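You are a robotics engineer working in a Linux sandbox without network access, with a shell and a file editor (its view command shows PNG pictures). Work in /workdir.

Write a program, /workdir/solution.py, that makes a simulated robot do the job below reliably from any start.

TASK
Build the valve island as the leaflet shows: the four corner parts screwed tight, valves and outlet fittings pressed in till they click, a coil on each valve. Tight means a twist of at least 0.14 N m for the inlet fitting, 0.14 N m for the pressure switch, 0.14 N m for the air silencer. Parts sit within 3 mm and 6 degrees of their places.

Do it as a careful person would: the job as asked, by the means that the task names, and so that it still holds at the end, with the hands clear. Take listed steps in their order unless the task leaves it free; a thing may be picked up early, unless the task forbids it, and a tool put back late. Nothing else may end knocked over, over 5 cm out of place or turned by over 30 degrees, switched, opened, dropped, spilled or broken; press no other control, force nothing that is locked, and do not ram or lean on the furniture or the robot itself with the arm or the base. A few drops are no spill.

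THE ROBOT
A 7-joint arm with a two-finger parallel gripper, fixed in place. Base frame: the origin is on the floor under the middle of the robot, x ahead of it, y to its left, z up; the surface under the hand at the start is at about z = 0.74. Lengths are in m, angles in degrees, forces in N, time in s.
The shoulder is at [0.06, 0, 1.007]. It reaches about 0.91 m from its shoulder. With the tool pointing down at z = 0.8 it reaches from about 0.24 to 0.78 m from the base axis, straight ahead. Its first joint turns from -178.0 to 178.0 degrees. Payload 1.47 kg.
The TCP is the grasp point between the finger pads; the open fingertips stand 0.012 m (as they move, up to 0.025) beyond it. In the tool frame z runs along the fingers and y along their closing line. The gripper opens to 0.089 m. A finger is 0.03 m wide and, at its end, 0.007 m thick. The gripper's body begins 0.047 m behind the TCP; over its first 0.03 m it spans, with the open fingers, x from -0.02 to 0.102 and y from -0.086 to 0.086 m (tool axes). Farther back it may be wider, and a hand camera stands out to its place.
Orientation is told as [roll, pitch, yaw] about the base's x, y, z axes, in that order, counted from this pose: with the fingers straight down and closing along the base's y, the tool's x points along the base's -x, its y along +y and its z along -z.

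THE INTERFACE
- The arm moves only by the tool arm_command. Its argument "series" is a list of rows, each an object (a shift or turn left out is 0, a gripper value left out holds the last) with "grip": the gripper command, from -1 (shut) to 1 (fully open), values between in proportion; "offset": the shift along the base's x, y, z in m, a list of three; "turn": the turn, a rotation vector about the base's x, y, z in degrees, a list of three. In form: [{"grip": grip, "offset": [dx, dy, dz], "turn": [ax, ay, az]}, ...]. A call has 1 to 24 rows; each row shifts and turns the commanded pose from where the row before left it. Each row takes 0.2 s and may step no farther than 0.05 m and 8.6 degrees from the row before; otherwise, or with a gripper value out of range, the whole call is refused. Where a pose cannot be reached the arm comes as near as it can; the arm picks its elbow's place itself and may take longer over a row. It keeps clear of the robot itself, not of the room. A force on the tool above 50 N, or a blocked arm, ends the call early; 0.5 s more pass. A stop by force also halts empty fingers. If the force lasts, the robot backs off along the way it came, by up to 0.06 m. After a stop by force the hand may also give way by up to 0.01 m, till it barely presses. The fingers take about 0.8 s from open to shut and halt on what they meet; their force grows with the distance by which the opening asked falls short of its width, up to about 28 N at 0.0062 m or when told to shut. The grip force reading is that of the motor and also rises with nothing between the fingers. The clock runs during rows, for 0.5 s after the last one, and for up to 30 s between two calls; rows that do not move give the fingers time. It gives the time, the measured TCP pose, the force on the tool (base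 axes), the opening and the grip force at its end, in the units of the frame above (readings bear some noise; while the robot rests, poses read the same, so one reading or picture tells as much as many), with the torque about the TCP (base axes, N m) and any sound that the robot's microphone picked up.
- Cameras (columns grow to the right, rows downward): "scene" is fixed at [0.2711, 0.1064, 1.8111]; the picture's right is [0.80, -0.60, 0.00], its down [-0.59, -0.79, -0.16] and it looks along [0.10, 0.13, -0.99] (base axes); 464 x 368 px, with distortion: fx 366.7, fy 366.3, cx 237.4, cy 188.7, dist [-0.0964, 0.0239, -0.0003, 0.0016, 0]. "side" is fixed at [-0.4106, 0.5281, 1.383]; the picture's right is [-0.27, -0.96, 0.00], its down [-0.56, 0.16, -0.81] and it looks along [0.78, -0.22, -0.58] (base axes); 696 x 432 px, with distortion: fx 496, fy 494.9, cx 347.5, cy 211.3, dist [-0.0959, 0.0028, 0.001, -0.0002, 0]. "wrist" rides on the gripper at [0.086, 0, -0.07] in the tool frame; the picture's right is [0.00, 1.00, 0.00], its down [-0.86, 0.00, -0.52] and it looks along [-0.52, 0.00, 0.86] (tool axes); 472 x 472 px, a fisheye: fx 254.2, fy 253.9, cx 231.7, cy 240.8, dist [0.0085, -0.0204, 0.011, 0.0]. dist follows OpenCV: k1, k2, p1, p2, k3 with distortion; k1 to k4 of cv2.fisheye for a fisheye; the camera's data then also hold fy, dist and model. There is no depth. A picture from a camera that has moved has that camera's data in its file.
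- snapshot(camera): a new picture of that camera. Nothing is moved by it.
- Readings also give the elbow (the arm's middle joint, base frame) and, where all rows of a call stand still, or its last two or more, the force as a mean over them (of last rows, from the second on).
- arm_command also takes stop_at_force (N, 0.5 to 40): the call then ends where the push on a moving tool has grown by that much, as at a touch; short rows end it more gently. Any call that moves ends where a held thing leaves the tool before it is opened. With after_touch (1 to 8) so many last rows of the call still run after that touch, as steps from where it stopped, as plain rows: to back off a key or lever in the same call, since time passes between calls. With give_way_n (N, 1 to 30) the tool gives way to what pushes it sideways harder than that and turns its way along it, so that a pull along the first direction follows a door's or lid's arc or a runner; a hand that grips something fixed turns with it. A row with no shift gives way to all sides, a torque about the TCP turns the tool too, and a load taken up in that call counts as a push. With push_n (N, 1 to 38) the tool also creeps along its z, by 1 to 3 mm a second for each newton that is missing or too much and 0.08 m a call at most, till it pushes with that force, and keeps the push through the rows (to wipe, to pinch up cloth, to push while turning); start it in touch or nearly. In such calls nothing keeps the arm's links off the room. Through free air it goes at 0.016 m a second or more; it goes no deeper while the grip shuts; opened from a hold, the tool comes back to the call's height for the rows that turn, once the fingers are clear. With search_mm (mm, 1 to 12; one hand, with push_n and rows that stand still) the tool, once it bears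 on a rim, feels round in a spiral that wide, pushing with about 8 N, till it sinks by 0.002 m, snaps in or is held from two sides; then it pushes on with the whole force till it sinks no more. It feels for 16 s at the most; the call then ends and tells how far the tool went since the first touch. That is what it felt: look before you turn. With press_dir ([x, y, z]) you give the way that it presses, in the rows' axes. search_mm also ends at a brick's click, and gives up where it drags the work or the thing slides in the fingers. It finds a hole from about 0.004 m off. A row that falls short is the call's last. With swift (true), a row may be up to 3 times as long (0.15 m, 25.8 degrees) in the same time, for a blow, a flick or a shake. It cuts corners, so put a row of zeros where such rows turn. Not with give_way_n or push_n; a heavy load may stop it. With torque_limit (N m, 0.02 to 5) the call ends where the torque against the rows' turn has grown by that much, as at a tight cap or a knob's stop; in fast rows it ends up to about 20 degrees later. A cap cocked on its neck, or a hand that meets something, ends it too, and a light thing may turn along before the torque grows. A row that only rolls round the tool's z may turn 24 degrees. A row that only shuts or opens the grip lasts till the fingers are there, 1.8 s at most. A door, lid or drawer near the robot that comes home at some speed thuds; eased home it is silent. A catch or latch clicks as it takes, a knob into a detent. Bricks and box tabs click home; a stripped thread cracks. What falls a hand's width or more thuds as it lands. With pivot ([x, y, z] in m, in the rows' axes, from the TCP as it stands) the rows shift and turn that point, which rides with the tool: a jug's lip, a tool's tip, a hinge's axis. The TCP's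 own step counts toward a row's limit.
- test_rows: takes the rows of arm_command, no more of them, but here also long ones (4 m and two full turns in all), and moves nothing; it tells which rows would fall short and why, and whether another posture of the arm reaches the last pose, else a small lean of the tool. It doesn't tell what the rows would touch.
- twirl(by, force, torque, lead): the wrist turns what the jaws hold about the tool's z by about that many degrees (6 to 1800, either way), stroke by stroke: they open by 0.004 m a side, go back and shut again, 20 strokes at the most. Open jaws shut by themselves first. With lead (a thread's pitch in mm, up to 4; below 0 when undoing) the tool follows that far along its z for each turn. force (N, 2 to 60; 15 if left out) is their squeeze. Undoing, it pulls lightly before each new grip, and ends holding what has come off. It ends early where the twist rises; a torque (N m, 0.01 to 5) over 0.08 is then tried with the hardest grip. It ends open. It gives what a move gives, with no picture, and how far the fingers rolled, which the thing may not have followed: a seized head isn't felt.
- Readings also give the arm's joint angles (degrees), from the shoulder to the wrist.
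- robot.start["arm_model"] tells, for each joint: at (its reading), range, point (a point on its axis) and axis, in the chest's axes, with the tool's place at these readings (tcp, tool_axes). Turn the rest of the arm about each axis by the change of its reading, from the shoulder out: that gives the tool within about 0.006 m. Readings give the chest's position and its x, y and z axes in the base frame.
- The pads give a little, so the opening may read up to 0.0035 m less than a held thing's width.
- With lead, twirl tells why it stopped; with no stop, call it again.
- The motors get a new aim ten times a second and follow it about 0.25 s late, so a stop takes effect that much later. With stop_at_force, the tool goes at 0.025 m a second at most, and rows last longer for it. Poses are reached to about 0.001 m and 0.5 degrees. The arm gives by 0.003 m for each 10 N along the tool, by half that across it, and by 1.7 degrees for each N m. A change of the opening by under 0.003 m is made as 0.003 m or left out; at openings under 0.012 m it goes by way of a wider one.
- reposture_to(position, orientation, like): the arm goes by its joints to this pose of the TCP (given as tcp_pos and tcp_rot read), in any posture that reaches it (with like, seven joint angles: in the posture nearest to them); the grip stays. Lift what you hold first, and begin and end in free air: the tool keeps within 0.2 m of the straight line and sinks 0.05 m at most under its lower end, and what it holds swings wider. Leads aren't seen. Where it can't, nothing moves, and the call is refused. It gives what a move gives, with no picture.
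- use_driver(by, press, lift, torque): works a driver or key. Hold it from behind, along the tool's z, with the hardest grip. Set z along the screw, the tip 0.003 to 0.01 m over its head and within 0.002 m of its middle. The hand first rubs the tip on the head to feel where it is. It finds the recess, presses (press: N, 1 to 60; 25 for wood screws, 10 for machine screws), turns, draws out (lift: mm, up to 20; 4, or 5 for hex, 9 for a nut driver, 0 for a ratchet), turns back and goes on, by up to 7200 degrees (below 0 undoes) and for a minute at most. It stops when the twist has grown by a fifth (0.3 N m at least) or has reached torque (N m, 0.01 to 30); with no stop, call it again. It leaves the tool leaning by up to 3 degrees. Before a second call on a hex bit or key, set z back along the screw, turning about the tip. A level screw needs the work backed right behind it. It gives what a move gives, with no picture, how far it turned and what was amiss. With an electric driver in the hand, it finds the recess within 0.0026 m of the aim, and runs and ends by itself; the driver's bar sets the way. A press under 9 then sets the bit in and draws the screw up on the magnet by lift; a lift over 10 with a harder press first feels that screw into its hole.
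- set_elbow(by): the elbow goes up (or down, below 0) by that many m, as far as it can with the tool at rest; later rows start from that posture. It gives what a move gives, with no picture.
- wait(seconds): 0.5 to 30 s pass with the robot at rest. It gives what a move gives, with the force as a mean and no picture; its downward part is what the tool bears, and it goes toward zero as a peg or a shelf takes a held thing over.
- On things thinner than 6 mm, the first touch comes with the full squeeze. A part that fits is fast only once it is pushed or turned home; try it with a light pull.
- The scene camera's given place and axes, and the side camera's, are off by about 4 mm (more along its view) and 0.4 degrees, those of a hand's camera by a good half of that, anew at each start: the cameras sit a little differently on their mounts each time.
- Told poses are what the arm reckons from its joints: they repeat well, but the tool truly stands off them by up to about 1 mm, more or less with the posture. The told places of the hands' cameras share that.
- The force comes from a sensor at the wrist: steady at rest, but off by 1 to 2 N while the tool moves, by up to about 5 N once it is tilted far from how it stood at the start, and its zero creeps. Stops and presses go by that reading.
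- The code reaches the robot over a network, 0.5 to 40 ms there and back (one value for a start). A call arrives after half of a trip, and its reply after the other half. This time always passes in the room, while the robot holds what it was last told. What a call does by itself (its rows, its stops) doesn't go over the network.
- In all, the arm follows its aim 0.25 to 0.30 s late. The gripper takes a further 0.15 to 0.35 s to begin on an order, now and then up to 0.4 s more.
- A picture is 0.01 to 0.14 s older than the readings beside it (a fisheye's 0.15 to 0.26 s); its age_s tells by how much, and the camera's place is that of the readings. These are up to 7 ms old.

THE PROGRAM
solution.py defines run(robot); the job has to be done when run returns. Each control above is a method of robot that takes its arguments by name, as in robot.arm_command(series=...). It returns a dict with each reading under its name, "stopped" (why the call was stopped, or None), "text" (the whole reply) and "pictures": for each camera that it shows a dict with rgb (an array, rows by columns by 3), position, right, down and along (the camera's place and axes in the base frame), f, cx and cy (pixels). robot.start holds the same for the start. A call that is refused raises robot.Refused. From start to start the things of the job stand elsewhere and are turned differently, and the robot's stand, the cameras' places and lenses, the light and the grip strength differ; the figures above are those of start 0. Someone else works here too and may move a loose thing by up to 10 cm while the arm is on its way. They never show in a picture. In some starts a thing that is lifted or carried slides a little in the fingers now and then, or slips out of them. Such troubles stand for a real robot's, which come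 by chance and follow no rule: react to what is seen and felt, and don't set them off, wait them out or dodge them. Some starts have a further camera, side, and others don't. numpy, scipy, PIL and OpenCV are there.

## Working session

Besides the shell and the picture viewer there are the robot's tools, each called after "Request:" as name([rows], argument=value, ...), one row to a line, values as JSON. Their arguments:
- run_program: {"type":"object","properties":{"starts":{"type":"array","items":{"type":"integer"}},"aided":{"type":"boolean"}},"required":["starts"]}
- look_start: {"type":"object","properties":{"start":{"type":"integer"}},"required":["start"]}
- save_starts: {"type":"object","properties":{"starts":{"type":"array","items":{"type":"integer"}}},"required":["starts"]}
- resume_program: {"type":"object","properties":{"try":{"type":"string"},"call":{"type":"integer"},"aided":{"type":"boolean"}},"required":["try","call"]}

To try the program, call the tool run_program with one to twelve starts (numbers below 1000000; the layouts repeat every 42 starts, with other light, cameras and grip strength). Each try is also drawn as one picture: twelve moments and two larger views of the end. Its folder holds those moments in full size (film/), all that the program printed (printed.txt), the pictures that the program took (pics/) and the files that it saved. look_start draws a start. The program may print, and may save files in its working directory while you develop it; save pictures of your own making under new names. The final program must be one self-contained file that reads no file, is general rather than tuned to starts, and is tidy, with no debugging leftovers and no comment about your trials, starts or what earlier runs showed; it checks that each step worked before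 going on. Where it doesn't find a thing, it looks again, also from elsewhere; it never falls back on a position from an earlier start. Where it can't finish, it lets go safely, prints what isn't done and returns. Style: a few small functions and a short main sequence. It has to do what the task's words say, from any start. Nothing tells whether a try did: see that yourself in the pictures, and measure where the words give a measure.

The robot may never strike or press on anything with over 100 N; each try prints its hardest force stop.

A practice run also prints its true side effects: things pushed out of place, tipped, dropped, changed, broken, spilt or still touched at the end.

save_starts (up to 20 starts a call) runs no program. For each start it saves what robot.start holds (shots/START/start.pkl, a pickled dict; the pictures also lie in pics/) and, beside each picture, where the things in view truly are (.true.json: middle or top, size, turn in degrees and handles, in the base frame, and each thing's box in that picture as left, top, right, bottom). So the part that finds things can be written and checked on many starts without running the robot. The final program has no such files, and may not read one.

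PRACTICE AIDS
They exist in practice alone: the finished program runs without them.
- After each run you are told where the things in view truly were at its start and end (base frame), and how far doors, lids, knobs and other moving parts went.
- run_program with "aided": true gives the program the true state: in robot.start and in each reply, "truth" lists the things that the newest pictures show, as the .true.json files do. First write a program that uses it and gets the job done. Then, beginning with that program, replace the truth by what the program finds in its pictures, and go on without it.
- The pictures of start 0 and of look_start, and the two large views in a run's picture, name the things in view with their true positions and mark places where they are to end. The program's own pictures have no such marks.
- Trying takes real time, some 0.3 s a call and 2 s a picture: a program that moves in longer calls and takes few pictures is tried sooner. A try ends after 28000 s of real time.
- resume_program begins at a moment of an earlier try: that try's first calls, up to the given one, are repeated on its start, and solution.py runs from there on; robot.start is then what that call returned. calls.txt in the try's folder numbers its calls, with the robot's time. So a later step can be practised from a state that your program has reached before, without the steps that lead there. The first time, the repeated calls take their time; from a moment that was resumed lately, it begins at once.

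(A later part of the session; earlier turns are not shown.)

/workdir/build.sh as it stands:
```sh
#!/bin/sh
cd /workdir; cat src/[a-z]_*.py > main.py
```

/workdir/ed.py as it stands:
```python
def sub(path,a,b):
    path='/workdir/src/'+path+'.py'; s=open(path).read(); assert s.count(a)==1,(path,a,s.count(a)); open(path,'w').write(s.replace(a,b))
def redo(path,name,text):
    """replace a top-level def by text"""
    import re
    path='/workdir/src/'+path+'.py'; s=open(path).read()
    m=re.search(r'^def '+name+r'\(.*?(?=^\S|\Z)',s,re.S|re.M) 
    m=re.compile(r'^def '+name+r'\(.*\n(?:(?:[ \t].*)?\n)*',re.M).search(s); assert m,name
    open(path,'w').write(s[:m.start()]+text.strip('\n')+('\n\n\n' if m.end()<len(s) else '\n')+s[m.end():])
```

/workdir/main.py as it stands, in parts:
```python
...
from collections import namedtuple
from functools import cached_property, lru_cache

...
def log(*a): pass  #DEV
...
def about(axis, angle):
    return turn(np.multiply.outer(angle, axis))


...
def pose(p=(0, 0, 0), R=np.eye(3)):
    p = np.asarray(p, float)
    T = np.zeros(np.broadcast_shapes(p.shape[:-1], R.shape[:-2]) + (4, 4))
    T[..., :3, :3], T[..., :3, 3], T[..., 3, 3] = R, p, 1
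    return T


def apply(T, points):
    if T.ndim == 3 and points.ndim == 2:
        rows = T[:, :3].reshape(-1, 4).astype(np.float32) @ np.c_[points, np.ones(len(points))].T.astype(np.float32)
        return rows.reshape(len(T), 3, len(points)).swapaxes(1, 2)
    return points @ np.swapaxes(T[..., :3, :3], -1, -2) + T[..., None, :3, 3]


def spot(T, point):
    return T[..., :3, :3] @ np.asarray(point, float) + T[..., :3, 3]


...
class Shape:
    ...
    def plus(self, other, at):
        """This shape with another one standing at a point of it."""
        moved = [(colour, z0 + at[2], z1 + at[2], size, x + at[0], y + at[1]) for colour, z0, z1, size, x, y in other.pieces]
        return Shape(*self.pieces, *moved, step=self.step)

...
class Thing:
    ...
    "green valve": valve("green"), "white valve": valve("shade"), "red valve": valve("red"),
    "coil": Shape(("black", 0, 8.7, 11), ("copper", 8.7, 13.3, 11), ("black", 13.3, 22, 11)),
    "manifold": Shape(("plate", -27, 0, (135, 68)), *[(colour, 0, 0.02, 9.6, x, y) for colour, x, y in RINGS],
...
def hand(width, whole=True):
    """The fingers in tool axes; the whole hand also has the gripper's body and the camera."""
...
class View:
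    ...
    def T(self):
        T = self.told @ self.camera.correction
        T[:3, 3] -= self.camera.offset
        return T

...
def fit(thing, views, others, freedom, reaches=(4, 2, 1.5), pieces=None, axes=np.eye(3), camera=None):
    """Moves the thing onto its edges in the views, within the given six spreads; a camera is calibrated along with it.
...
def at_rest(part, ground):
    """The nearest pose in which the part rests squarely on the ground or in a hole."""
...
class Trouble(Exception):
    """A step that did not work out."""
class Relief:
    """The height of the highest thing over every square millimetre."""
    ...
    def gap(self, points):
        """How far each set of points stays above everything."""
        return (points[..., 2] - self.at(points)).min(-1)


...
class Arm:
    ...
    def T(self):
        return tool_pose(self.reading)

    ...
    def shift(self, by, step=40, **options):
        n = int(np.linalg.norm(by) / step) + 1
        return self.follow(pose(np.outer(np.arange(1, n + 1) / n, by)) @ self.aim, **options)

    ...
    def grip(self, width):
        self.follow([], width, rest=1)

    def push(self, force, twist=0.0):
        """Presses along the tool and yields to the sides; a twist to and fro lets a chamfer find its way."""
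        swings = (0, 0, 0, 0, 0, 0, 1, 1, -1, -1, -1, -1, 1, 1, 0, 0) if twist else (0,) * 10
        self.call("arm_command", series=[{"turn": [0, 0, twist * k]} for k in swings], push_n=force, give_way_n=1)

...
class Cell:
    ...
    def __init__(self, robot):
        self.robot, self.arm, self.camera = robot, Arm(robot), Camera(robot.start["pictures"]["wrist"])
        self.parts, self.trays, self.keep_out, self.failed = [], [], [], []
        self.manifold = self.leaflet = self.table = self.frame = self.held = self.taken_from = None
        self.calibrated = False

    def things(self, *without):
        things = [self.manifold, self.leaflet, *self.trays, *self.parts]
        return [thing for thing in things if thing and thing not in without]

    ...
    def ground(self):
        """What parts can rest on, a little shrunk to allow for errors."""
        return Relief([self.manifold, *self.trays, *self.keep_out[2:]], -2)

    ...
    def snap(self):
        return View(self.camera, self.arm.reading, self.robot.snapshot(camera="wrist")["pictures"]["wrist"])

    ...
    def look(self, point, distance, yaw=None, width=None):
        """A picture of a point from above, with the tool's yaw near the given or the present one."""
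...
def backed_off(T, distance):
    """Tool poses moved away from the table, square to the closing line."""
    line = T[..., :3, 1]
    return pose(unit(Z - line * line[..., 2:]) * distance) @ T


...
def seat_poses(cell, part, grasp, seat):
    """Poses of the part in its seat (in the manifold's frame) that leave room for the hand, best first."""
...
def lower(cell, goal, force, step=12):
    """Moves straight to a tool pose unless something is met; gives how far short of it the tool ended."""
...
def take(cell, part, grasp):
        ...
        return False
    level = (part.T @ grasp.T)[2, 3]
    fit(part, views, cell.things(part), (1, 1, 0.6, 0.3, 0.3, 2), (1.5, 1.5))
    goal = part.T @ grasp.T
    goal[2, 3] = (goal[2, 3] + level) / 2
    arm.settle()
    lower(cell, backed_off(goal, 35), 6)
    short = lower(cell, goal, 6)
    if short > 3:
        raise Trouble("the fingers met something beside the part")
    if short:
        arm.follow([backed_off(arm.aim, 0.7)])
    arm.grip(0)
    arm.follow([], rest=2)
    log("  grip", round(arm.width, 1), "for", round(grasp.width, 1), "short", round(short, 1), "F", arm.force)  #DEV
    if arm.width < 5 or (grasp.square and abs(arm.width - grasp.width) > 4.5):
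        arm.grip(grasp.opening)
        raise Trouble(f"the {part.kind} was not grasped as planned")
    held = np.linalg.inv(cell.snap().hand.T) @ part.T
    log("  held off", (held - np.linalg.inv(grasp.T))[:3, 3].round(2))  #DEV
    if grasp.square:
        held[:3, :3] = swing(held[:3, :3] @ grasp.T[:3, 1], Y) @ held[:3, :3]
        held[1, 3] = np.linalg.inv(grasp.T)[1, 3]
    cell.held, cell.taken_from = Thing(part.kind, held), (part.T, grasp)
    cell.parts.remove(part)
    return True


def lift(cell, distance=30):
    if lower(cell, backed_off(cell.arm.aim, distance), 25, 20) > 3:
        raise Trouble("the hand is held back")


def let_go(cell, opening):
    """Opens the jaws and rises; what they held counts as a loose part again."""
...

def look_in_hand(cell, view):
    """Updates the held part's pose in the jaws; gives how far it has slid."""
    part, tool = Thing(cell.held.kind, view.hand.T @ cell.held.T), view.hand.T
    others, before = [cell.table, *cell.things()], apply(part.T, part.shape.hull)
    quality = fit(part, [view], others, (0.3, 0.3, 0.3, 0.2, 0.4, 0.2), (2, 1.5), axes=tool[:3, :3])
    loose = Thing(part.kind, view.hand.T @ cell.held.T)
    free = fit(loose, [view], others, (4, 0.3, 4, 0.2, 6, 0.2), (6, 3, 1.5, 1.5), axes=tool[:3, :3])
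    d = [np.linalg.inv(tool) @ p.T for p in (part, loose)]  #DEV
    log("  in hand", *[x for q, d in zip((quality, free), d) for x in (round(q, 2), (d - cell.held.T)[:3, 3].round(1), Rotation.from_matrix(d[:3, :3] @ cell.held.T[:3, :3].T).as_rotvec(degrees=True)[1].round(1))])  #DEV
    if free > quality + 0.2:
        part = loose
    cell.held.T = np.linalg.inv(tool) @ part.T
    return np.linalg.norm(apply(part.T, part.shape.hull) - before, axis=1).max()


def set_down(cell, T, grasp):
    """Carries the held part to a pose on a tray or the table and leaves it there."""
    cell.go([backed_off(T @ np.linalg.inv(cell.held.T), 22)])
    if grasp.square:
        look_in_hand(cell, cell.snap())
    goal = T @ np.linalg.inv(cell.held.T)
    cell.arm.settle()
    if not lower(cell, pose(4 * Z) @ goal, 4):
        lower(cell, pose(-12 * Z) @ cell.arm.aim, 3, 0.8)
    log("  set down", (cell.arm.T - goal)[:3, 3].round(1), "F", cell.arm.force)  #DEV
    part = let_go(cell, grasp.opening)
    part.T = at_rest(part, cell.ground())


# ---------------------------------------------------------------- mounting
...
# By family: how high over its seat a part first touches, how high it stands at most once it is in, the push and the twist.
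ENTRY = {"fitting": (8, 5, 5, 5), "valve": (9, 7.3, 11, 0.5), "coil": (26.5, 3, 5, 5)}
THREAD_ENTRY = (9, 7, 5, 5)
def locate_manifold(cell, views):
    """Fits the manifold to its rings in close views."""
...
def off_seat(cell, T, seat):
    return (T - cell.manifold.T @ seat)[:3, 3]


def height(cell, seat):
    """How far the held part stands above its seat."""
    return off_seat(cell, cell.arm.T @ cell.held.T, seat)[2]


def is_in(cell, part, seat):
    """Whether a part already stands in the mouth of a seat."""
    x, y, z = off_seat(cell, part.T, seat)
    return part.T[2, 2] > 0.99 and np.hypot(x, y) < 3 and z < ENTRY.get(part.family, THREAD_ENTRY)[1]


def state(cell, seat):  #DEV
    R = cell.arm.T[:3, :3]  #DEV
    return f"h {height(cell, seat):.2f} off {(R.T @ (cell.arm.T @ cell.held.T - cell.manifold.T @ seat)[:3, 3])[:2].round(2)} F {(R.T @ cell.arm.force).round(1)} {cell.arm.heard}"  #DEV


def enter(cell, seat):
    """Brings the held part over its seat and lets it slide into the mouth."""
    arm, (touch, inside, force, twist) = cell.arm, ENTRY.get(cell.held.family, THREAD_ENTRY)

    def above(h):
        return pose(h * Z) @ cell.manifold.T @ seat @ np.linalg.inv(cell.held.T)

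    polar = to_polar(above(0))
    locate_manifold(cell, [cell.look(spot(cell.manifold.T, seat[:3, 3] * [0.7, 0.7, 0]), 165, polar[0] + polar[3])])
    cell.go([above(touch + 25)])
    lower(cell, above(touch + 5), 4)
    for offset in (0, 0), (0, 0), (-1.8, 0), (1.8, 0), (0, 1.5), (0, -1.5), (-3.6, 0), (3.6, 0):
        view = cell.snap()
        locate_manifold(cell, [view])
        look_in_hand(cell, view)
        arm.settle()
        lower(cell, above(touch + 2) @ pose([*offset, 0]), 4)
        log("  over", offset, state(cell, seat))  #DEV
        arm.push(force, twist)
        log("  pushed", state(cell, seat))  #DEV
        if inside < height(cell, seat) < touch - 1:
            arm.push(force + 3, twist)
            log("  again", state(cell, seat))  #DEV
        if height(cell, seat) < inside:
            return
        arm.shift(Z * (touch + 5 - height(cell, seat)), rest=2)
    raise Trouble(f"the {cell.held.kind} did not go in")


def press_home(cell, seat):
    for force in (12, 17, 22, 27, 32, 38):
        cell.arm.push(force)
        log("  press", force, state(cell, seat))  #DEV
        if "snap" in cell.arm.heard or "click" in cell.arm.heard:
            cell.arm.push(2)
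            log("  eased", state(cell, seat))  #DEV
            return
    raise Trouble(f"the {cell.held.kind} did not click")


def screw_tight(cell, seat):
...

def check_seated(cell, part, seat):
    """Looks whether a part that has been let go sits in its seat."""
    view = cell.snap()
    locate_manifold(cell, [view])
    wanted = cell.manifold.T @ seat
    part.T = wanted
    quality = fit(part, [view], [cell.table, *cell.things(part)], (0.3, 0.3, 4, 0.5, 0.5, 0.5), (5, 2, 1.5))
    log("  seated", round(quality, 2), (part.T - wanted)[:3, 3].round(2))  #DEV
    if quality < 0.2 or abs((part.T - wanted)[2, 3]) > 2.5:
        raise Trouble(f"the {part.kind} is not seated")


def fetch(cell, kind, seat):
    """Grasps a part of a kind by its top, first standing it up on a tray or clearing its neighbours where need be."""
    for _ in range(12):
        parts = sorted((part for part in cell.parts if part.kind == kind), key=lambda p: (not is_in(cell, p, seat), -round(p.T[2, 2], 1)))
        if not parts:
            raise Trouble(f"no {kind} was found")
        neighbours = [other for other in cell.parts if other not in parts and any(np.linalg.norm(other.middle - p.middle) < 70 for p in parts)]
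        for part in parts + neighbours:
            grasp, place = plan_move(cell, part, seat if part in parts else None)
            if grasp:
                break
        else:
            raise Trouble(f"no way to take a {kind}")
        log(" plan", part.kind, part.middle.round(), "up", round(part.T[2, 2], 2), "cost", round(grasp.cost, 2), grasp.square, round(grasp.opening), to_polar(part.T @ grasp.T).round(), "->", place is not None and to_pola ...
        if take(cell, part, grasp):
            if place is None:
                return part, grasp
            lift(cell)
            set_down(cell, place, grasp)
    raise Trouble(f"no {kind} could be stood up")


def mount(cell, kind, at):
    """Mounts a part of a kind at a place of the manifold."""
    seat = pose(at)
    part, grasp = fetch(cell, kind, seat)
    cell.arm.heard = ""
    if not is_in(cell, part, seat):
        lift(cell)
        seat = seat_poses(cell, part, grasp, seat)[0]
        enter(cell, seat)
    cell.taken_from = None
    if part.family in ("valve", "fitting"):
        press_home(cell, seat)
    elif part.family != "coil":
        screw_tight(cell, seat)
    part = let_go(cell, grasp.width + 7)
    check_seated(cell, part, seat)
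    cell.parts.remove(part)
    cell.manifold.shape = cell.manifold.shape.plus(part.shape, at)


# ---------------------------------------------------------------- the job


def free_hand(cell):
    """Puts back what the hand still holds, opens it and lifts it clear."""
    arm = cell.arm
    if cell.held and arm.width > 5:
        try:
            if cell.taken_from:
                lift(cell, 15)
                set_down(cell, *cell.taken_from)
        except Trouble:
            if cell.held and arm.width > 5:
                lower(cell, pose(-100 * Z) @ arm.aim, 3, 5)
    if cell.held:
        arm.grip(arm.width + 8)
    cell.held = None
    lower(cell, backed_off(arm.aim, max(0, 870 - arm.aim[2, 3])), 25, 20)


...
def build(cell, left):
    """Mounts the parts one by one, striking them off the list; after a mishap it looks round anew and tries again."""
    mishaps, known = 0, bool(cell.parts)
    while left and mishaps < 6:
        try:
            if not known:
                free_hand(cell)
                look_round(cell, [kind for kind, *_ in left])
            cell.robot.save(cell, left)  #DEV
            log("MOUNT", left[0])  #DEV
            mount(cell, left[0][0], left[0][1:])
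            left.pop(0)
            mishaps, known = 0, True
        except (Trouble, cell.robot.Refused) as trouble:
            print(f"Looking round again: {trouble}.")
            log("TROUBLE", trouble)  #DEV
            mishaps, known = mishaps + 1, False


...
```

```bash
cd /workdir; python3 - <<'EOF'
from ed import *
sub('g_job','''    if short > 3:
        raise Trouble("the fingers met something beside the part")
''','''    cell.failed.append(goal)
    if short > 3:
        raise Trouble("the fingers met something beside the part")
''')
sub('g_job','''    held = np.linalg.inv(cell.snap().hand.T) @ part.T
''','''    cell.failed.pop()
    view = cell.snap()
    held = np.linalg.inv(view.hand.T) @ part.T
''')
sub('g_job','''    cell.parts.remove(part)
    return True
''','''    cell.parts.remove(part)
    cell.first_seen = seen_in_hand(cell, view, held)
    return True
''')
redo('g_job','look_in_hand','''
def seen_in_hand(cell, view, T):
    """The held part's pose in the jaws as a view shows it, supposing that it may have slid and swung from T."""
    part, tool = Thing(cell.held.kind, view.hand.T @ T), view.hand.T
    part.quality = fit(part, [view], [cell.table, *cell.things()], (0.3, 0.3, 5, 0.2, 3, 0.2), (6, 3, 1.5, 1.5), axes=tool[:3, :3])
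    part.T = np.linalg.inv(tool) @ part.T
    return part


def look_in_hand(cell, view):
    """Follows the held part if it has slid in the jaws since it was grasped."""
    before, now = cell.first_seen, seen_in_hand(cell, view, cell.first_seen.T)
    slide = now.T @ np.linalg.inv(before.T)
    log("  in hand", round(before.quality, 2), round(now.quality, 2), "first", (before.middle - cell.held.middle).round(1), "slid", (now.middle - before.middle).round(1), Rotation.from_matrix(slide[:3, :3]).as_rotvec(degrees=True)[1].round(1))  #DEV
    if now.quality > 0.3 and np.linalg.norm(now.middle - before.middle) > 1.5:
        log("  SLID")  #DEV
        cell.held.T, cell.first_seen = slide @ cell.held.T, now
''')
sub('g_job','"coil": (26.5, 3, 5, 5)','"coil": (26.5, 7, 5, 5)')
redo('g_job','is_in','''
def is_at(cell, part, seat):
    """Whether a part stands upright in or on a seat."""
    return part.T[2, 2] > 0.98 and np.hypot(*off_seat(cell, part.T, seat)[:2]) < 3.5
''')
sub('g_job','(not is_in(cell, p, seat), -round','(not is_at(cell, p, seat), -round')
sub('g_job','''        if height(cell, seat) < inside:
            return
        arm.shift(Z * (touch + 5 - height(cell, seat)), rest=2)
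''','''        if -5 < height(cell, seat) < inside:
            return
        arm.shift(Z * (touch + 7 - height(cell, seat)), rest=2)
        arm.aim = arm.T
''')
redo('g_job','press_home','''
def press_home(cell, seat):
    """Presses ever harder till the part clicks; gives whether it did."""
    for force in (24, 31, 38):
        cell.arm.push(force)
        log("  press", force, state(cell, seat))  #DEV
        if cell.arm.heard:
            break
    cell.arm.push(2)
    return "snap" in cell.arm.heard or "click" in cell.arm.heard
''')
redo('g_job','check_seated','''
def check_seated(cell, part, seat):
    """Looks whether a part that has been let go sits in its seat, if need be from a second place."""
    for view in (cell.snap, lambda: cell.look(spot(cell.manifold.T, seat[:3, 3] * [0.4, -0.6, 0]), 170)):
        views = [view()]
        locate_manifold(cell, views)
        part.T = cell.manifold.T @ seat
        quality = fit(part, views, [cell.table, *cell.things(part)], (0.3, 0.3, 4, 0.5, 0.5, 0.5), (5, 2, 1.5))
        log("  seated", round(quality, 2), off_seat(cell, part.T, seat).round(2))  #DEV
        if quality > 0.25 and -3.5 < off_seat(cell, part.T, seat)[2] < 2.3:
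            return
    raise Trouble(f"the {part.kind} is not seated")
''')
sub('g_job','''    for _ in range(12):
        parts = sorted(''','''    cleared = []
    for _ in range(14):
        parts = sorted(''')
sub('g_job','''        neighbours = [other for other in cell.parts if other not in parts and any(np.linalg.norm(other.middle - p.middle) < 70 for p in parts)]
        for part in parts + neighbours:
''','''        distances = {other: min(np.linalg.norm(other.middle - p.middle) for p in parts) for other in cell.parts if other not in parts + cleared}
        for part in parts + [other for other in sorted(distances, key=distances.get) if distances[other] < 75]:
''')
sub('g_job','''            set_down(cell, place, grasp)
    raise''','''            moved = set_down(cell, place, grasp)
            cleared += [moved] if moved.kind != kind else []
    raise''')
sub('g_job','''    part.T = at_rest(part, cell.ground())
''','''    part.T = at_rest(part, cell.ground())
    return part
''')
redo('g_job','mount','''
def mount(cell, kind, at):
    """Mounts a part of a kind at a place of the manifold."""
    seat = pose(at)
    part, grasp = fetch(cell, kind, seat)
    cell.arm.heard = ""
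    fast = is_at(cell, part, seat) and lower(cell, pose(9 * Z) @ cell.arm.aim, 5, 1) > 0
    if not fast:
        lift(cell)
        seat = seat_poses(cell, part, grasp, seat)[0]
        enter(cell, seat)
    cell.taken_from = None
    if part.family in ("valve", "fitting"):
        if not (press_home(cell, seat) or fast):
            raise Trouble(f"the {kind} did not click")
    elif part.family != "coil":
        circle = apply(cell.arm.T @ pose(-6 * -Z, about(Z, np.arange(0, 360, 10))), hand(34).hull)  #DEV
        log("  circle", [g for g in (-2, 0, 3, 6, 10, 20) if Relief([cell.leaflet], g).gap(circle).min() > 0][-1:])  #DEV
        screw_tight(cell, seat)
    part = let_go(cell, grasp.width + 7)
    check_seated(cell, part, seat)
    cell.parts.remove(part)
    cell.manifold.shape = cell.manifold.shape.plus(part.shape, at)
''')
redo('g_job','free_hand','''
def free_hand(cell):
    """Puts back what the hand still holds, or else sets it down where it is; opens the hand and lifts it clear."""
    arm = cell.arm
    for step in (lambda: lift(cell, 15), lambda: set_down(cell, *cell.taken_from), lambda: lower(cell, pose(-150 * Z) @ arm.aim, 3, 4)):
        with suppress(Trouble, cell.robot.Refused):
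            if cell.held and cell.taken_from and arm.width > 5:
                step()
    if cell.held:
        cell.held = None
        arm.grip(arm.width + 8)
    lower(cell, backed_off(arm.aim, max(0, 870 - arm.aim[2, 3])), 25, 20)
''')
sub('a_geo','from functools','from contextlib import suppress\nfrom functools')
sub('g_job','mishaps < 6','mishaps < 8')
sub('e_world','self.held = self.taken_from = None','self.held = self.taken_from = self.first_seen = None')
sub('a_geo','''("black", 0, 8.7, 11), ("copper", 8.7, 13.3, 11), ("black", 13.3, 22, 11)''','''("black", 0, 8.7, 11.2), ("copper", 8.7, 13.3, 11.2), ("black", 13.3, 22, 11.2)''')
EOF
./build.sh; python3 -c "import main"; (sleep 900; top -b -n 1 | head -20 > /tmp/top.txt) > /dev/null 2>&1 &
```

```text
(no output)
```

Request:
run_program(starts=[1,2,3,4,5,6,7,8])

```text
start 1: the program ran to its end; ended at 4111 s after 1726 calls; force stops 0; side effects: none; picture: runs/017_start1/film.png
truly, at the start (base frame, m): valve manifold middle [0.436, 0.002, 0.753], turned 29.0 degrees; solenoid coil middle [0.432, 0.362, 0.767], turned 62.0 degrees; solenoid coil middle [0.431, 0.269, 0.767], turned 132.0 degrees; solenoid coil middle [0.355, 0.253, 0.767], turned -21.0 degrees; solenoid coil middle [0.325, 0.412, 0.767], turned 6.0 degrees; air valve middle [0.507, 0.41, 0.781], turned -88.0 degrees; outlet fitting middle [0.355, -0.206, 0.761], turned -89.0 degrees; outlet fitting middle [0.415, -0.205, 0.761], turned -89.0 degrees; air valve middle [0.512, 0.29, 0.781], turned -88.0 degrees; outlet fitting middle [0.355, -0.266, 0.761], turned -89.0 degrees; outlet fitting middle [0.415, -0.265, 0.761], turned -89.0 degrees; air valve middle [0.384, 0.154, 0.774], turned -15.0 degrees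; outlet fitting middle [0.291, -0.333, 0.747], turned 175.0 degrees; outlet fitting middle [0.416, -0.325, 0.761], turned -89.0 degrees; air valve middle [0.421, 0.132, 0.751], turned 57.0 degrees; outlet fitting middle [0.298, -0.386, 0.747], turned -82.0 degrees
truly, at the end (base frame, m): valve manifold middle [0.436, 0.002, 0.753], turned 29.0 degrees; solenoid coil middle [0.432, 0.362, 0.767], turned 62.0 degrees; solenoid coil middle [0.431, 0.269, 0.767], turned 132.0 degrees; solenoid coil middle [0.355, 0.253, 0.767], turned -21.0 degrees; solenoid coil middle [0.325, 0.412, 0.767], turned 6.0 degrees; air valve middle [0.507, 0.41, 0.781], turned -88.0 degrees; outlet fitting middle [0.355, -0.206, 0.761], turned -89.0 degrees; outlet fitting middle [0.415, -0.205, 0.761], turned -89.0 degrees; air valve middle [0.512, 0.29, 0.781], turned -88.0 degrees; outlet fitting middle [0.355, -0.266, 0.761], turned -89.0 degrees; outlet fitting middle [0.415, -0.265, 0.761], turned -89.0 degrees; air valve middle [0.384, 0.154, 0.774], turned -15.0 degrees; outlet fitting middle [0.291, -0.333, 0.747], turned 175.0 degrees; outlet fitting middle [0.416, -0.325, 0.761], turned -89.0 degrees; air valve middle [0.421, 0.132, 0.751], turned 57.0 degrees; outlet fitting middle [0.298, -0.386, 0.747], turned -82.0 degrees
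Looking round again: no silencer could be stood up.
Looking round again: no silencer could be stood up.
Looking round again: no silencer could be stood up.
Looking round again: no silencer could be stood up.
Looking round again: no silencer could be stood up.
Looking round again: the part slipped out of the jaws.
Looking round again: the part slipped out of the jaws.
Looking round again: the part slipped out of the jaws.
Not done: silencer, silencer, inlet, switch, orange fitting, orange fitting, orange fitting, orange fitting, green valve, white valve, green valve, red valve, coil, coil, coil, coil, blue fitting, blue fitting, blue fitting, blue fitting
t 4110.6 real 5686 cpu 2034

start 2: the program ran to its end; ended at 1634 s after 713 calls; force stops 0; side effects: none; picture: runs/017_start2/film.png
truly, at the start (base frame, m): valve manifold middle [0.444, 0.02, 0.753], turned -81.0 degrees; solenoid coil middle [0.489, 0.392, 0.767], turned 166.0 degrees; solenoid coil middle [0.393, 0.223, 0.767], turned -53.0 degrees; solenoid coil middle [0.458, 0.226, 0.767], turned 74.0 degrees; solenoid coil middle [0.352, 0.321, 0.767], turned -152.0 degrees; air valve middle [0.577, 0.16, 0.751], turned 175.0 degrees; outlet fitting middle [0.357, -0.19, 0.761], turned -90.0 degrees; outlet fitting middle [0.417, -0.19, 0.761], turned -90.0 degrees; air valve middle [0.515, 0.295, 0.781], turned -89.0 degrees; outlet fitting middle [0.297, -0.274, 0.747], turned -179.0 degrees; outlet fitting middle [0.417, -0.25, 0.761], turned -90.0 degrees; air valve middle [0.514, 0.355, 0.781], turned -89.0 degrees; outlet fitting middle [0.357, -0.31, 0.761], turned -90.0 degrees; outlet fitting middle [0.29, -0.377, 0.747], turned -159.0 degrees; air valve middle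 [0.516, 0.235, 0.781], turned -89.0 degrees; outlet fitting middle [0.357, -0.37, 0.761], turned -90.0 degrees
truly, at the end (base frame, m): valve manifold middle [0.444, 0.02, 0.753], turned -82.0 degrees; solenoid coil middle [0.466, -0.041, 0.812], turned -4.0 degrees; solenoid coil middle [0.46, 0.002, 0.812], turned -42.0 degrees; solenoid coil middle [0.453, 0.043, 0.812], turned -119.0 degrees; solenoid coil middle [0.447, 0.085, 0.812], turned 6.0 degrees; air valve middle [0.448, 0.0, 0.793], turned -82.0 degrees; outlet fitting middle [0.39, 0.034, 0.773], turned -109.0 degrees; outlet fitting middle [0.493, 0.049, 0.773], turned 124.0 degrees; air valve middle [0.441, 0.041, 0.793], turned -82.0 degrees; outlet fitting middle [0.402, -0.05, 0.773], turned -83.0 degrees; outlet fitting middle [0.486, 0.09, 0.773], turned 130.0 degrees; air valve middle [0.435, 0.083, 0.793], turned -82.0 degrees; outlet fitting middle [0.383, 0.075, 0.773], turned -123.0 degrees; outlet fitting middle [0.505, -0.034, 0.773], turned -14.0 degrees; air valve middle [0.454, -0.042, 0.793], turned -82.0 degrees; outlet fitting middle [0.396, -0.008, 0.773], turned -76.0 degrees
The valve island is built.
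t 1633.8 real 2130 cpu 300

start 3: the program ran to its end; ended at 3243 s after 1330 calls; force stops 0; side effects: none; picture: runs/017_start3/film.png
truly, at the start (base frame, m): valve manifold middle [0.43, 0.057, 0.753], turned -15.0 degrees; solenoid coil middle [0.278, 0.389, 0.751], turned 98.0 degrees; solenoid coil middle [0.362, 0.215, 0.751], turned -45.0 degrees; solenoid coil middle [0.429, 0.326, 0.767], turned -139.0 degrees; solenoid coil middle [0.369, 0.42, 0.767], turned -164.0 degrees; air valve middle [0.502, 0.46, 0.781], turned -90.0 degrees; outlet fitting middle [0.357, -0.14, 0.761], turned -90.0 degrees; outlet fitting middle [0.417, -0.14, 0.761], turned -90.0 degrees; air valve middle [0.502, 0.34, 0.781], turned -90.0 degrees; outlet fitting middle [0.357, -0.2, 0.761], turned -90.0 degrees; outlet fitting middle [0.293, -0.199, 0.747], turned -42.0 degrees; air valve middle [0.502, 0.4, 0.781], turned -90.0 degrees; outlet fitting middle [0.357, -0.26, 0.761], turned -90.0 degrees; outlet fitting middle [0.417, -0.26, 0.761], turned -90.0 degrees; air valve middle [0.485, 0.225, 0.774], turned 88.0 degrees; outlet fitting middle [0.357, -0.32, 0.761], turned -90.0 degrees
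truly, at the end (base frame, m): valve manifold middle [0.43, 0.057, 0.753], turned -15.0 degrees; solenoid coil middle [0.278, 0.389, 0.751], turned 98.0 degrees; solenoid coil middle [0.362, 0.215, 0.751], turned -45.0 degrees; solenoid coil middle [0.429, 0.326, 0.767], turned -139.0 degrees; solenoid coil middle [0.369, 0.42, 0.767], turned -164.0 degrees; air valve middle [0.502, 0.46, 0.781], turned -90.0 degrees; outlet fitting middle [0.357, -0.14, 0.761], turned -90.0 degrees; outlet fitting middle [0.417, -0.14, 0.761], turned -90.0 degrees; air valve middle [0.502, 0.34, 0.781], turned -90.0 degrees; outlet fitting middle [0.357, -0.2, 0.761], turned -90.0 degrees; outlet fitting middle [0.293, -0.199, 0.747], turned -42.0 degrees; air valve middle [0.502, 0.4, 0.781], turned -90.0 degrees; outlet fitting middle [0.357, -0.26, 0.761], turned -90.0 degrees; outlet fitting middle [0.417, -0.26, 0.761], turned -90.0 degrees; air valve middle [0.485, 0.225, 0.774], turned 88.0 degrees; outlet fitting middle [0.357, -0.32, 0.761], turned -90.0 degrees
Looking round again: the part slipped out of the jaws.
Looking round again: no inlet could be stood up.
Looking round again: the part slipped out of the jaws.
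Looking round again: no inlet could be stood up.
Looking round again: no inlet could be stood up.
Looking round again: the part slipped out of the jaws.
Looking round again: the part slipped out of the jaws.
Looking round again: the inlet is not where it was.
Looking round again: the part slipped out of the jaws.
Not done: inlet, switch, orange fitting, orange fitting, orange fitting, orange fitting, green valve, white valve, green valve, red valve, coil, coil, coil, coil, blue fitting, blue fitting, blue fitting, blue fitting
t 3243.5 real 4507 cpu 1486

start 4: the program ran to its end; ended at 2318 s after 1023 calls; force stops 0; side effects: none; picture: runs/017_start4/film.png
truly, at the start (base frame, m): valve manifold middle [0.307, 0.343, 0.753], turned -145.0 degrees; solenoid coil middle [0.064, 0.599, 0.767], turned -14.0 degrees; solenoid coil middle [0.12, 0.462, 0.767], turned 58.0 degrees; solenoid coil middle [0.182, 0.473, 0.767], turned -109.0 degrees; solenoid coil middle [0.15, 0.518, 0.767], turned 72.0 degrees; air valve middle [0.096, 0.685, 0.781], turned -47.0 degrees; outlet fitting middle [0.422, 0.153, 0.761], turned -45.0 degrees; outlet fitting middle [0.465, 0.196, 0.761], turned -45.0 degrees; air valve middle [0.178, 0.598, 0.781], turned -47.0 degrees; outlet fitting middle [0.465, 0.111, 0.761], turned -45.0 degrees; outlet fitting middle [0.363, 0.117, 0.747], turned -140.0 degrees; air valve middle [0.148, 0.37, 0.774], turned -79.0 degrees; outlet fitting middle [0.465, 0.276, 0.747], turned 52.0 degrees; outlet fitting middle [0.549, 0.111, 0.761], turned -45.0 degrees; air valve middle [0.219, 0.554, 0.781], turned -47.0 degrees; outlet fitting middle [0.488, -0.009, 0.747], turned -119.0 degrees
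truly, at the end (base frame, m): valve manifold middle [0.306, 0.343, 0.753], turned -144.0 degrees; solenoid coil middle [0.295, 0.322, 0.812], turned -25.0 degrees; solenoid coil middle [0.33, 0.346, 0.812], turned 35.0 degrees; solenoid coil middle [0.262, 0.298, 0.812], turned 139.0 degrees; solenoid coil middle [0.364, 0.371, 0.812], turned 37.0 degrees; air valve middle [0.289, 0.331, 0.792], turned -144.0 degrees; outlet fitting middle [0.293, 0.398, 0.773], turned 101.0 degrees; outlet fitting middle [0.319, 0.289, 0.773], turned -77.0 degrees; air valve middle [0.323, 0.356, 0.792], turned -144.0 degrees; outlet fitting middle [0.327, 0.422, 0.773], turned 115.0 degrees; outlet fitting middle [0.285, 0.265, 0.773], turned -110.0 degrees; air valve middle [0.357, 0.38, 0.793], turned -144.0 degrees; outlet fitting middle [0.259, 0.374, 0.773], turned 38.0 degrees; outlet fitting middle [0.387, 0.338, 0.773], turned 2.0 degrees; air valve middle [0.255, 0.307, 0.793], turned -144.0 degrees; outlet fitting middle [0.224, 0.349, 0.773], turned -30.0 degrees
Looking round again: the white valve is not where it was.
Looking round again: the white valve is not where it was.
Looking round again: the coil did not go in.
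Looking round again: the part slipped out of the jaws.
Looking round again: the part slipped out of the jaws.
Looking round again: the part slipped out of the jaws.
The valve island is built.
t 2317.8 real 3366 cpu 584

start 5: the program ran to its end; ended at 2294 s after 929 calls; force stops 0; side effects: none; picture: runs/017_start5/film.png
truly, at the start (base frame, m): valve manifold middle [0.41, 0.375, 0.753], turned -46.0 degrees; solenoid coil middle [0.11, 0.429, 0.767], turned -89.0 degrees; solenoid coil middle [-0.004, 0.485, 0.751], turned 133.0 degrees; solenoid coil middle [0.12, 0.518, 0.767], turned 148.0 degrees; solenoid coil middle [0.207, 0.347, 0.751], turned 134.0 degrees; air valve middle [0.136, 0.645, 0.781], turned -45.0 degrees; outlet fitting middle [0.408, 0.064, 0.747], turned -172.0 degrees; outlet fitting middle [0.497, 0.155, 0.761], turned -44.0 degrees; air valve middle [0.221, 0.56, 0.781], turned -45.0 degrees; outlet fitting middle [0.505, 0.246, 0.747], turned 64.0 degrees; outlet fitting middle [0.54, 0.113, 0.761], turned -44.0 degrees; air valve middle [0.178, 0.602, 0.781], turned -45.0 degrees; outlet fitting middle [0.541, 0.028, 0.761], turned -44.0 degrees; outlet fitting middle [0.583, 0.071, 0.761], turned -44.0 degrees; air valve middle [0.263, 0.518, 0.781], turned -45.0 degrees; outlet fitting middle [0.519, -0.043, 0.747], turned -84.0 degrees
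truly, at the end (base frame, m): valve manifold middle [0.41, 0.374, 0.753], turned -46.0 degrees; solenoid coil middle [0.404, 0.398, 0.812], turned -135.0 degrees; solenoid coil middle [0.463, 0.337, 0.812], turned 124.0 degrees; solenoid coil middle [0.375, 0.429, 0.812], turned 114.0 degrees; solenoid coil middle [0.434, 0.368, 0.812], turned -9.0 degrees; air valve middle [0.366, 0.42, 0.793], turned -46.0 degrees; outlet fitting middle [0.358, 0.354, 0.773], turned -157.0 degrees; outlet fitting middle [0.462, 0.395, 0.773], turned -73.0 degrees; air valve middle [0.395, 0.39, 0.793], turned -46.0 degrees; outlet fitting middle [0.416, 0.293, 0.773], turned 123.0 degrees; outlet fitting middle [0.491, 0.365, 0.773], turned -140.0 degrees; air valve middle [0.425, 0.36, 0.793], turned -46.0 degrees; outlet fitting middle [0.329, 0.384, 0.773], turned 69.0 degrees; outlet fitting middle [0.433, 0.426, 0.773], turned -15.0 degrees; air valve middle [0.454, 0.329, 0.793], turned -46.0 degrees; outlet fitting middle [0.387, 0.323, 0.773], turned -111.0 degrees
Looking round again: the part slipped out of the jaws.
Looking round again: the part slipped out of the jaws.
Looking round again: the coil is not where it was.
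Looking round again: no free way.
Looking round again: no way to take a blue fitting.
The valve island is built.
t 2294.2 real 3311 cpu 767

start 6: the program ran to its end; ended at 1640 s after 714 calls; force stops 0; side effects: none; picture: runs/017_start6/film.png
truly, at the start (base frame, m): valve manifold middle [0.395, 0.274, 0.753], turned -38.0 degrees; solenoid coil middle [0.103, 0.566, 0.767], turned -54.0 degrees; solenoid coil middle [0.158, 0.3, 0.751], turned -36.0 degrees; solenoid coil middle [0.238, 0.394, 0.767], turned 4.0 degrees; solenoid coil middle [0.182, 0.513, 0.767], turned 179.0 degrees; air valve middle [0.167, 0.614, 0.781], turned -45.0 degrees; outlet fitting middle [0.493, 0.083, 0.761], turned -45.0 degrees; outlet fitting middle [0.535, 0.125, 0.761], turned -45.0 degrees; air valve middle [0.252, 0.529, 0.781], turned -45.0 degrees; outlet fitting middle [0.535, 0.04, 0.761], turned -45.0 degrees; outlet fitting middle [0.578, 0.083, 0.761], turned -45.0 degrees; air valve middle [0.399, 0.484, 0.751], turned 51.0 degrees; outlet fitting middle [0.578, -0.002, 0.761], turned -45.0 degrees; outlet fitting middle [0.62, 0.04, 0.761], turned -45.0 degrees; air valve middle [0.295, 0.487, 0.781], turned -45.0 degrees; outlet fitting middle [0.62, -0.045, 0.761], turned -45.0 degrees
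truly, at the end (base frame, m): valve manifold middle [0.395, 0.273, 0.753], turned -38.0 degrees; solenoid coil middle [0.419, 0.271, 0.812], turned -110.0 degrees; solenoid coil middle [0.453, 0.245, 0.812], turned 67.0 degrees; solenoid coil middle [0.385, 0.296, 0.812], turned 114.0 degrees; solenoid coil middle [0.352, 0.322, 0.812], turned -52.0 degrees; air valve middle [0.345, 0.312, 0.793], turned -38.0 degrees; outlet fitting middle [0.313, 0.271, 0.773], turned -156.0 degrees; outlet fitting middle [0.443, 0.302, 0.773], turned -15.0 degrees; air valve middle [0.378, 0.287, 0.793], turned -38.0 degrees; outlet fitting middle [0.346, 0.245, 0.773], turned -131.0 degrees; outlet fitting middle [0.41, 0.327, 0.773], turned 99.0 degrees; air valve middle [0.412, 0.261, 0.793], turned -38.0 degrees; outlet fitting middle [0.38, 0.219, 0.773], turned -98.0 degrees; outlet fitting middle [0.377, 0.353, 0.773], turned 128.0 degrees; air valve middle [0.445, 0.235, 0.793], turned -38.0 degrees; outlet fitting middle [0.413, 0.194, 0.773], turned -61.0 degrees
Looking round again: the part slipped out of the jaws.
The valve island is built.
t 1639.7 real 2316 cpu 324

start 7: the program ran to its end; ended at 1749 s after 764 calls; force stops 0; side effects: none; picture: runs/017_start7/film.png
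truly, at the start (base frame, m): valve manifold middle [0.372, 0.444, 0.753], turned 36.0 degrees; solenoid coil middle [0.07, 0.631, 0.767], turned 24.0 degrees; solenoid coil middle [0.371, 0.661, 0.751], turned 107.0 degrees; solenoid coil middle [0.109, 0.492, 0.751], turned 26.0 degrees; solenoid coil middle [0.198, 0.609, 0.767], turned 170.0 degrees; air valve middle [0.136, 0.786, 0.781], turned -45.0 degrees; outlet fitting middle [0.458, 0.259, 0.761], turned -45.0 degrees; outlet fitting middle [0.5, 0.302, 0.761], turned -45.0 degrees; air valve middle [0.289, 0.584, 0.751], turned 55.0 degrees; outlet fitting middle [0.5, 0.217, 0.761], turned -45.0 degrees; outlet fitting middle [0.542, 0.259, 0.761], turned -45.0 degrees; air valve middle [0.178, 0.744, 0.781], turned -45.0 degrees; outlet fitting middle [0.542, 0.175, 0.761], turned -45.0 degrees; outlet fitting middle [0.539, 0.083, 0.747], turned -57.0 degrees; air valve middle [0.183, 0.476, 0.753], turned -66.0 degrees; outlet fitting middle [0.496, 0.126, 0.747], turned 4.0 degrees
truly, at the end (base frame, m): valve manifold middle [0.372, 0.444, 0.753], turned 36.0 degrees; solenoid coil middle [0.347, 0.442, 0.812], turned -39.0 degrees; solenoid coil middle [0.382, 0.466, 0.812], turned 116.0 degrees; solenoid coil middle [0.417, 0.491, 0.812], turned 126.0 degrees; solenoid coil middle [0.313, 0.418, 0.812], turned 101.0 degrees; air valve middle [0.389, 0.457, 0.793], turned 36.0 degrees; outlet fitting middle [0.351, 0.365, 0.773], turned 78.0 degrees; outlet fitting middle [0.359, 0.499, 0.773], turned -110.0 degrees; air valve middle [0.355, 0.432, 0.793], turned 36.0 degrees; outlet fitting middle [0.42, 0.414, 0.773], turned 108.0 degrees; outlet fitting middle [0.325, 0.474, 0.773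], turned -67.0 degrees; air valve middle [0.321, 0.408, 0.793], turned 36.0 degrees; outlet fitting middle [0.385, 0.39, 0.773], turned 92.0 degrees; outlet fitting middle [0.393, 0.523, 0.773], turned 19.0 degrees; air valve middle [0.423, 0.482, 0.793], turned 36.0 degrees; outlet fitting middle [0.454, 0.439, 0.773], turned 92.0 degrees
Looking round again: the coil is not where it was.
The valve island is built.
t 1748.9 real 2402 cpu 350

start 8: the program ran to its end; ended at 1588 s after 678 calls; force stops 0; side effects: none; picture: runs/017_start8/film.png
truly, at the start (base frame, m): valve manifold middle [0.415, 0.266, 0.753], turned 29.0 degrees; solenoid coil middle [-0.008, 0.461, 0.751], turned 157.0 degrees; solenoid coil middle [0.275, 0.383, 0.751], turned 28.0 degrees; solenoid coil middle [0.216, 0.324, 0.751], turned 33.0 degrees; solenoid coil middle [0.117, 0.446, 0.767], turned 50.0 degrees; air valve middle [0.171, 0.61, 0.781], turned -45.0 degrees; outlet fitting middle [0.493, 0.083, 0.761], turned -45.0 degrees; outlet fitting middle [0.535, 0.125, 0.761], turned -45.0 degrees; air valve middle [0.256, 0.525, 0.781], turned -45.0 degrees; outlet fitting middle [0.535, 0.04, 0.761], turned -45.0 degrees; outlet fitting middle [0.482, 0.013, 0.747], turned 50.0 degrees; air valve middle [0.214, 0.567, 0.781], turned -45.0 degrees; outlet fitting middle [0.578, -0.002, 0.761], turned -45.0 degrees; outlet fitting middle [0.62, 0.04, 0.761], turned -45.0 degrees; air valve middle [0.362, 0.463, 0.774], turned 136.0 degrees; outlet fitting middle [0.539, -0.058, 0.747], turned -142.0 degrees
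truly, at the end (base frame, m): valve manifold middle [0.415, 0.266, 0.753], turned 29.0 degrees; solenoid coil middle [0.463, 0.308, 0.812], turned -149.0 degrees; solenoid coil middle [0.391, 0.266, 0.812], turned -53.0 degrees; solenoid coil middle [0.428, 0.287, 0.812], turned -126.0 degrees; solenoid coil middle [0.353, 0.245, 0.812], turned -16.0 degrees; air valve middle [0.433, 0.276, 0.793], turned 29.0 degrees; outlet fitting middle [0.422, 0.21, 0.773], turned 44.0 degrees; outlet fitting middle [0.408, 0.321, 0.773], turned -135.0 degrees; air valve middle [0.397, 0.256, 0.793], turned 29.0 degrees; outlet fitting middle [0.459, 0.231, 0.773], turned 83.0 degrees; outlet fitting middle [0.444, 0.342, 0.773], turned -154.0 degrees; air valve middle [0.36, 0.235, 0.792], turned 29.0 degrees; outlet fitting middle [0.386, 0.19, 0.773], turned 46.0 degrees; outlet fitting middle [0.371, 0.301, 0.773], turned -89.0 degrees; air valve middle [0.47, 0.297, 0.793], turned 29.0 degrees; outlet fitting middle [0.495, 0.251, 0.773], turned 36.0 degrees
The valve island is built.
t 1588.0 real 2168 cpu 337
```

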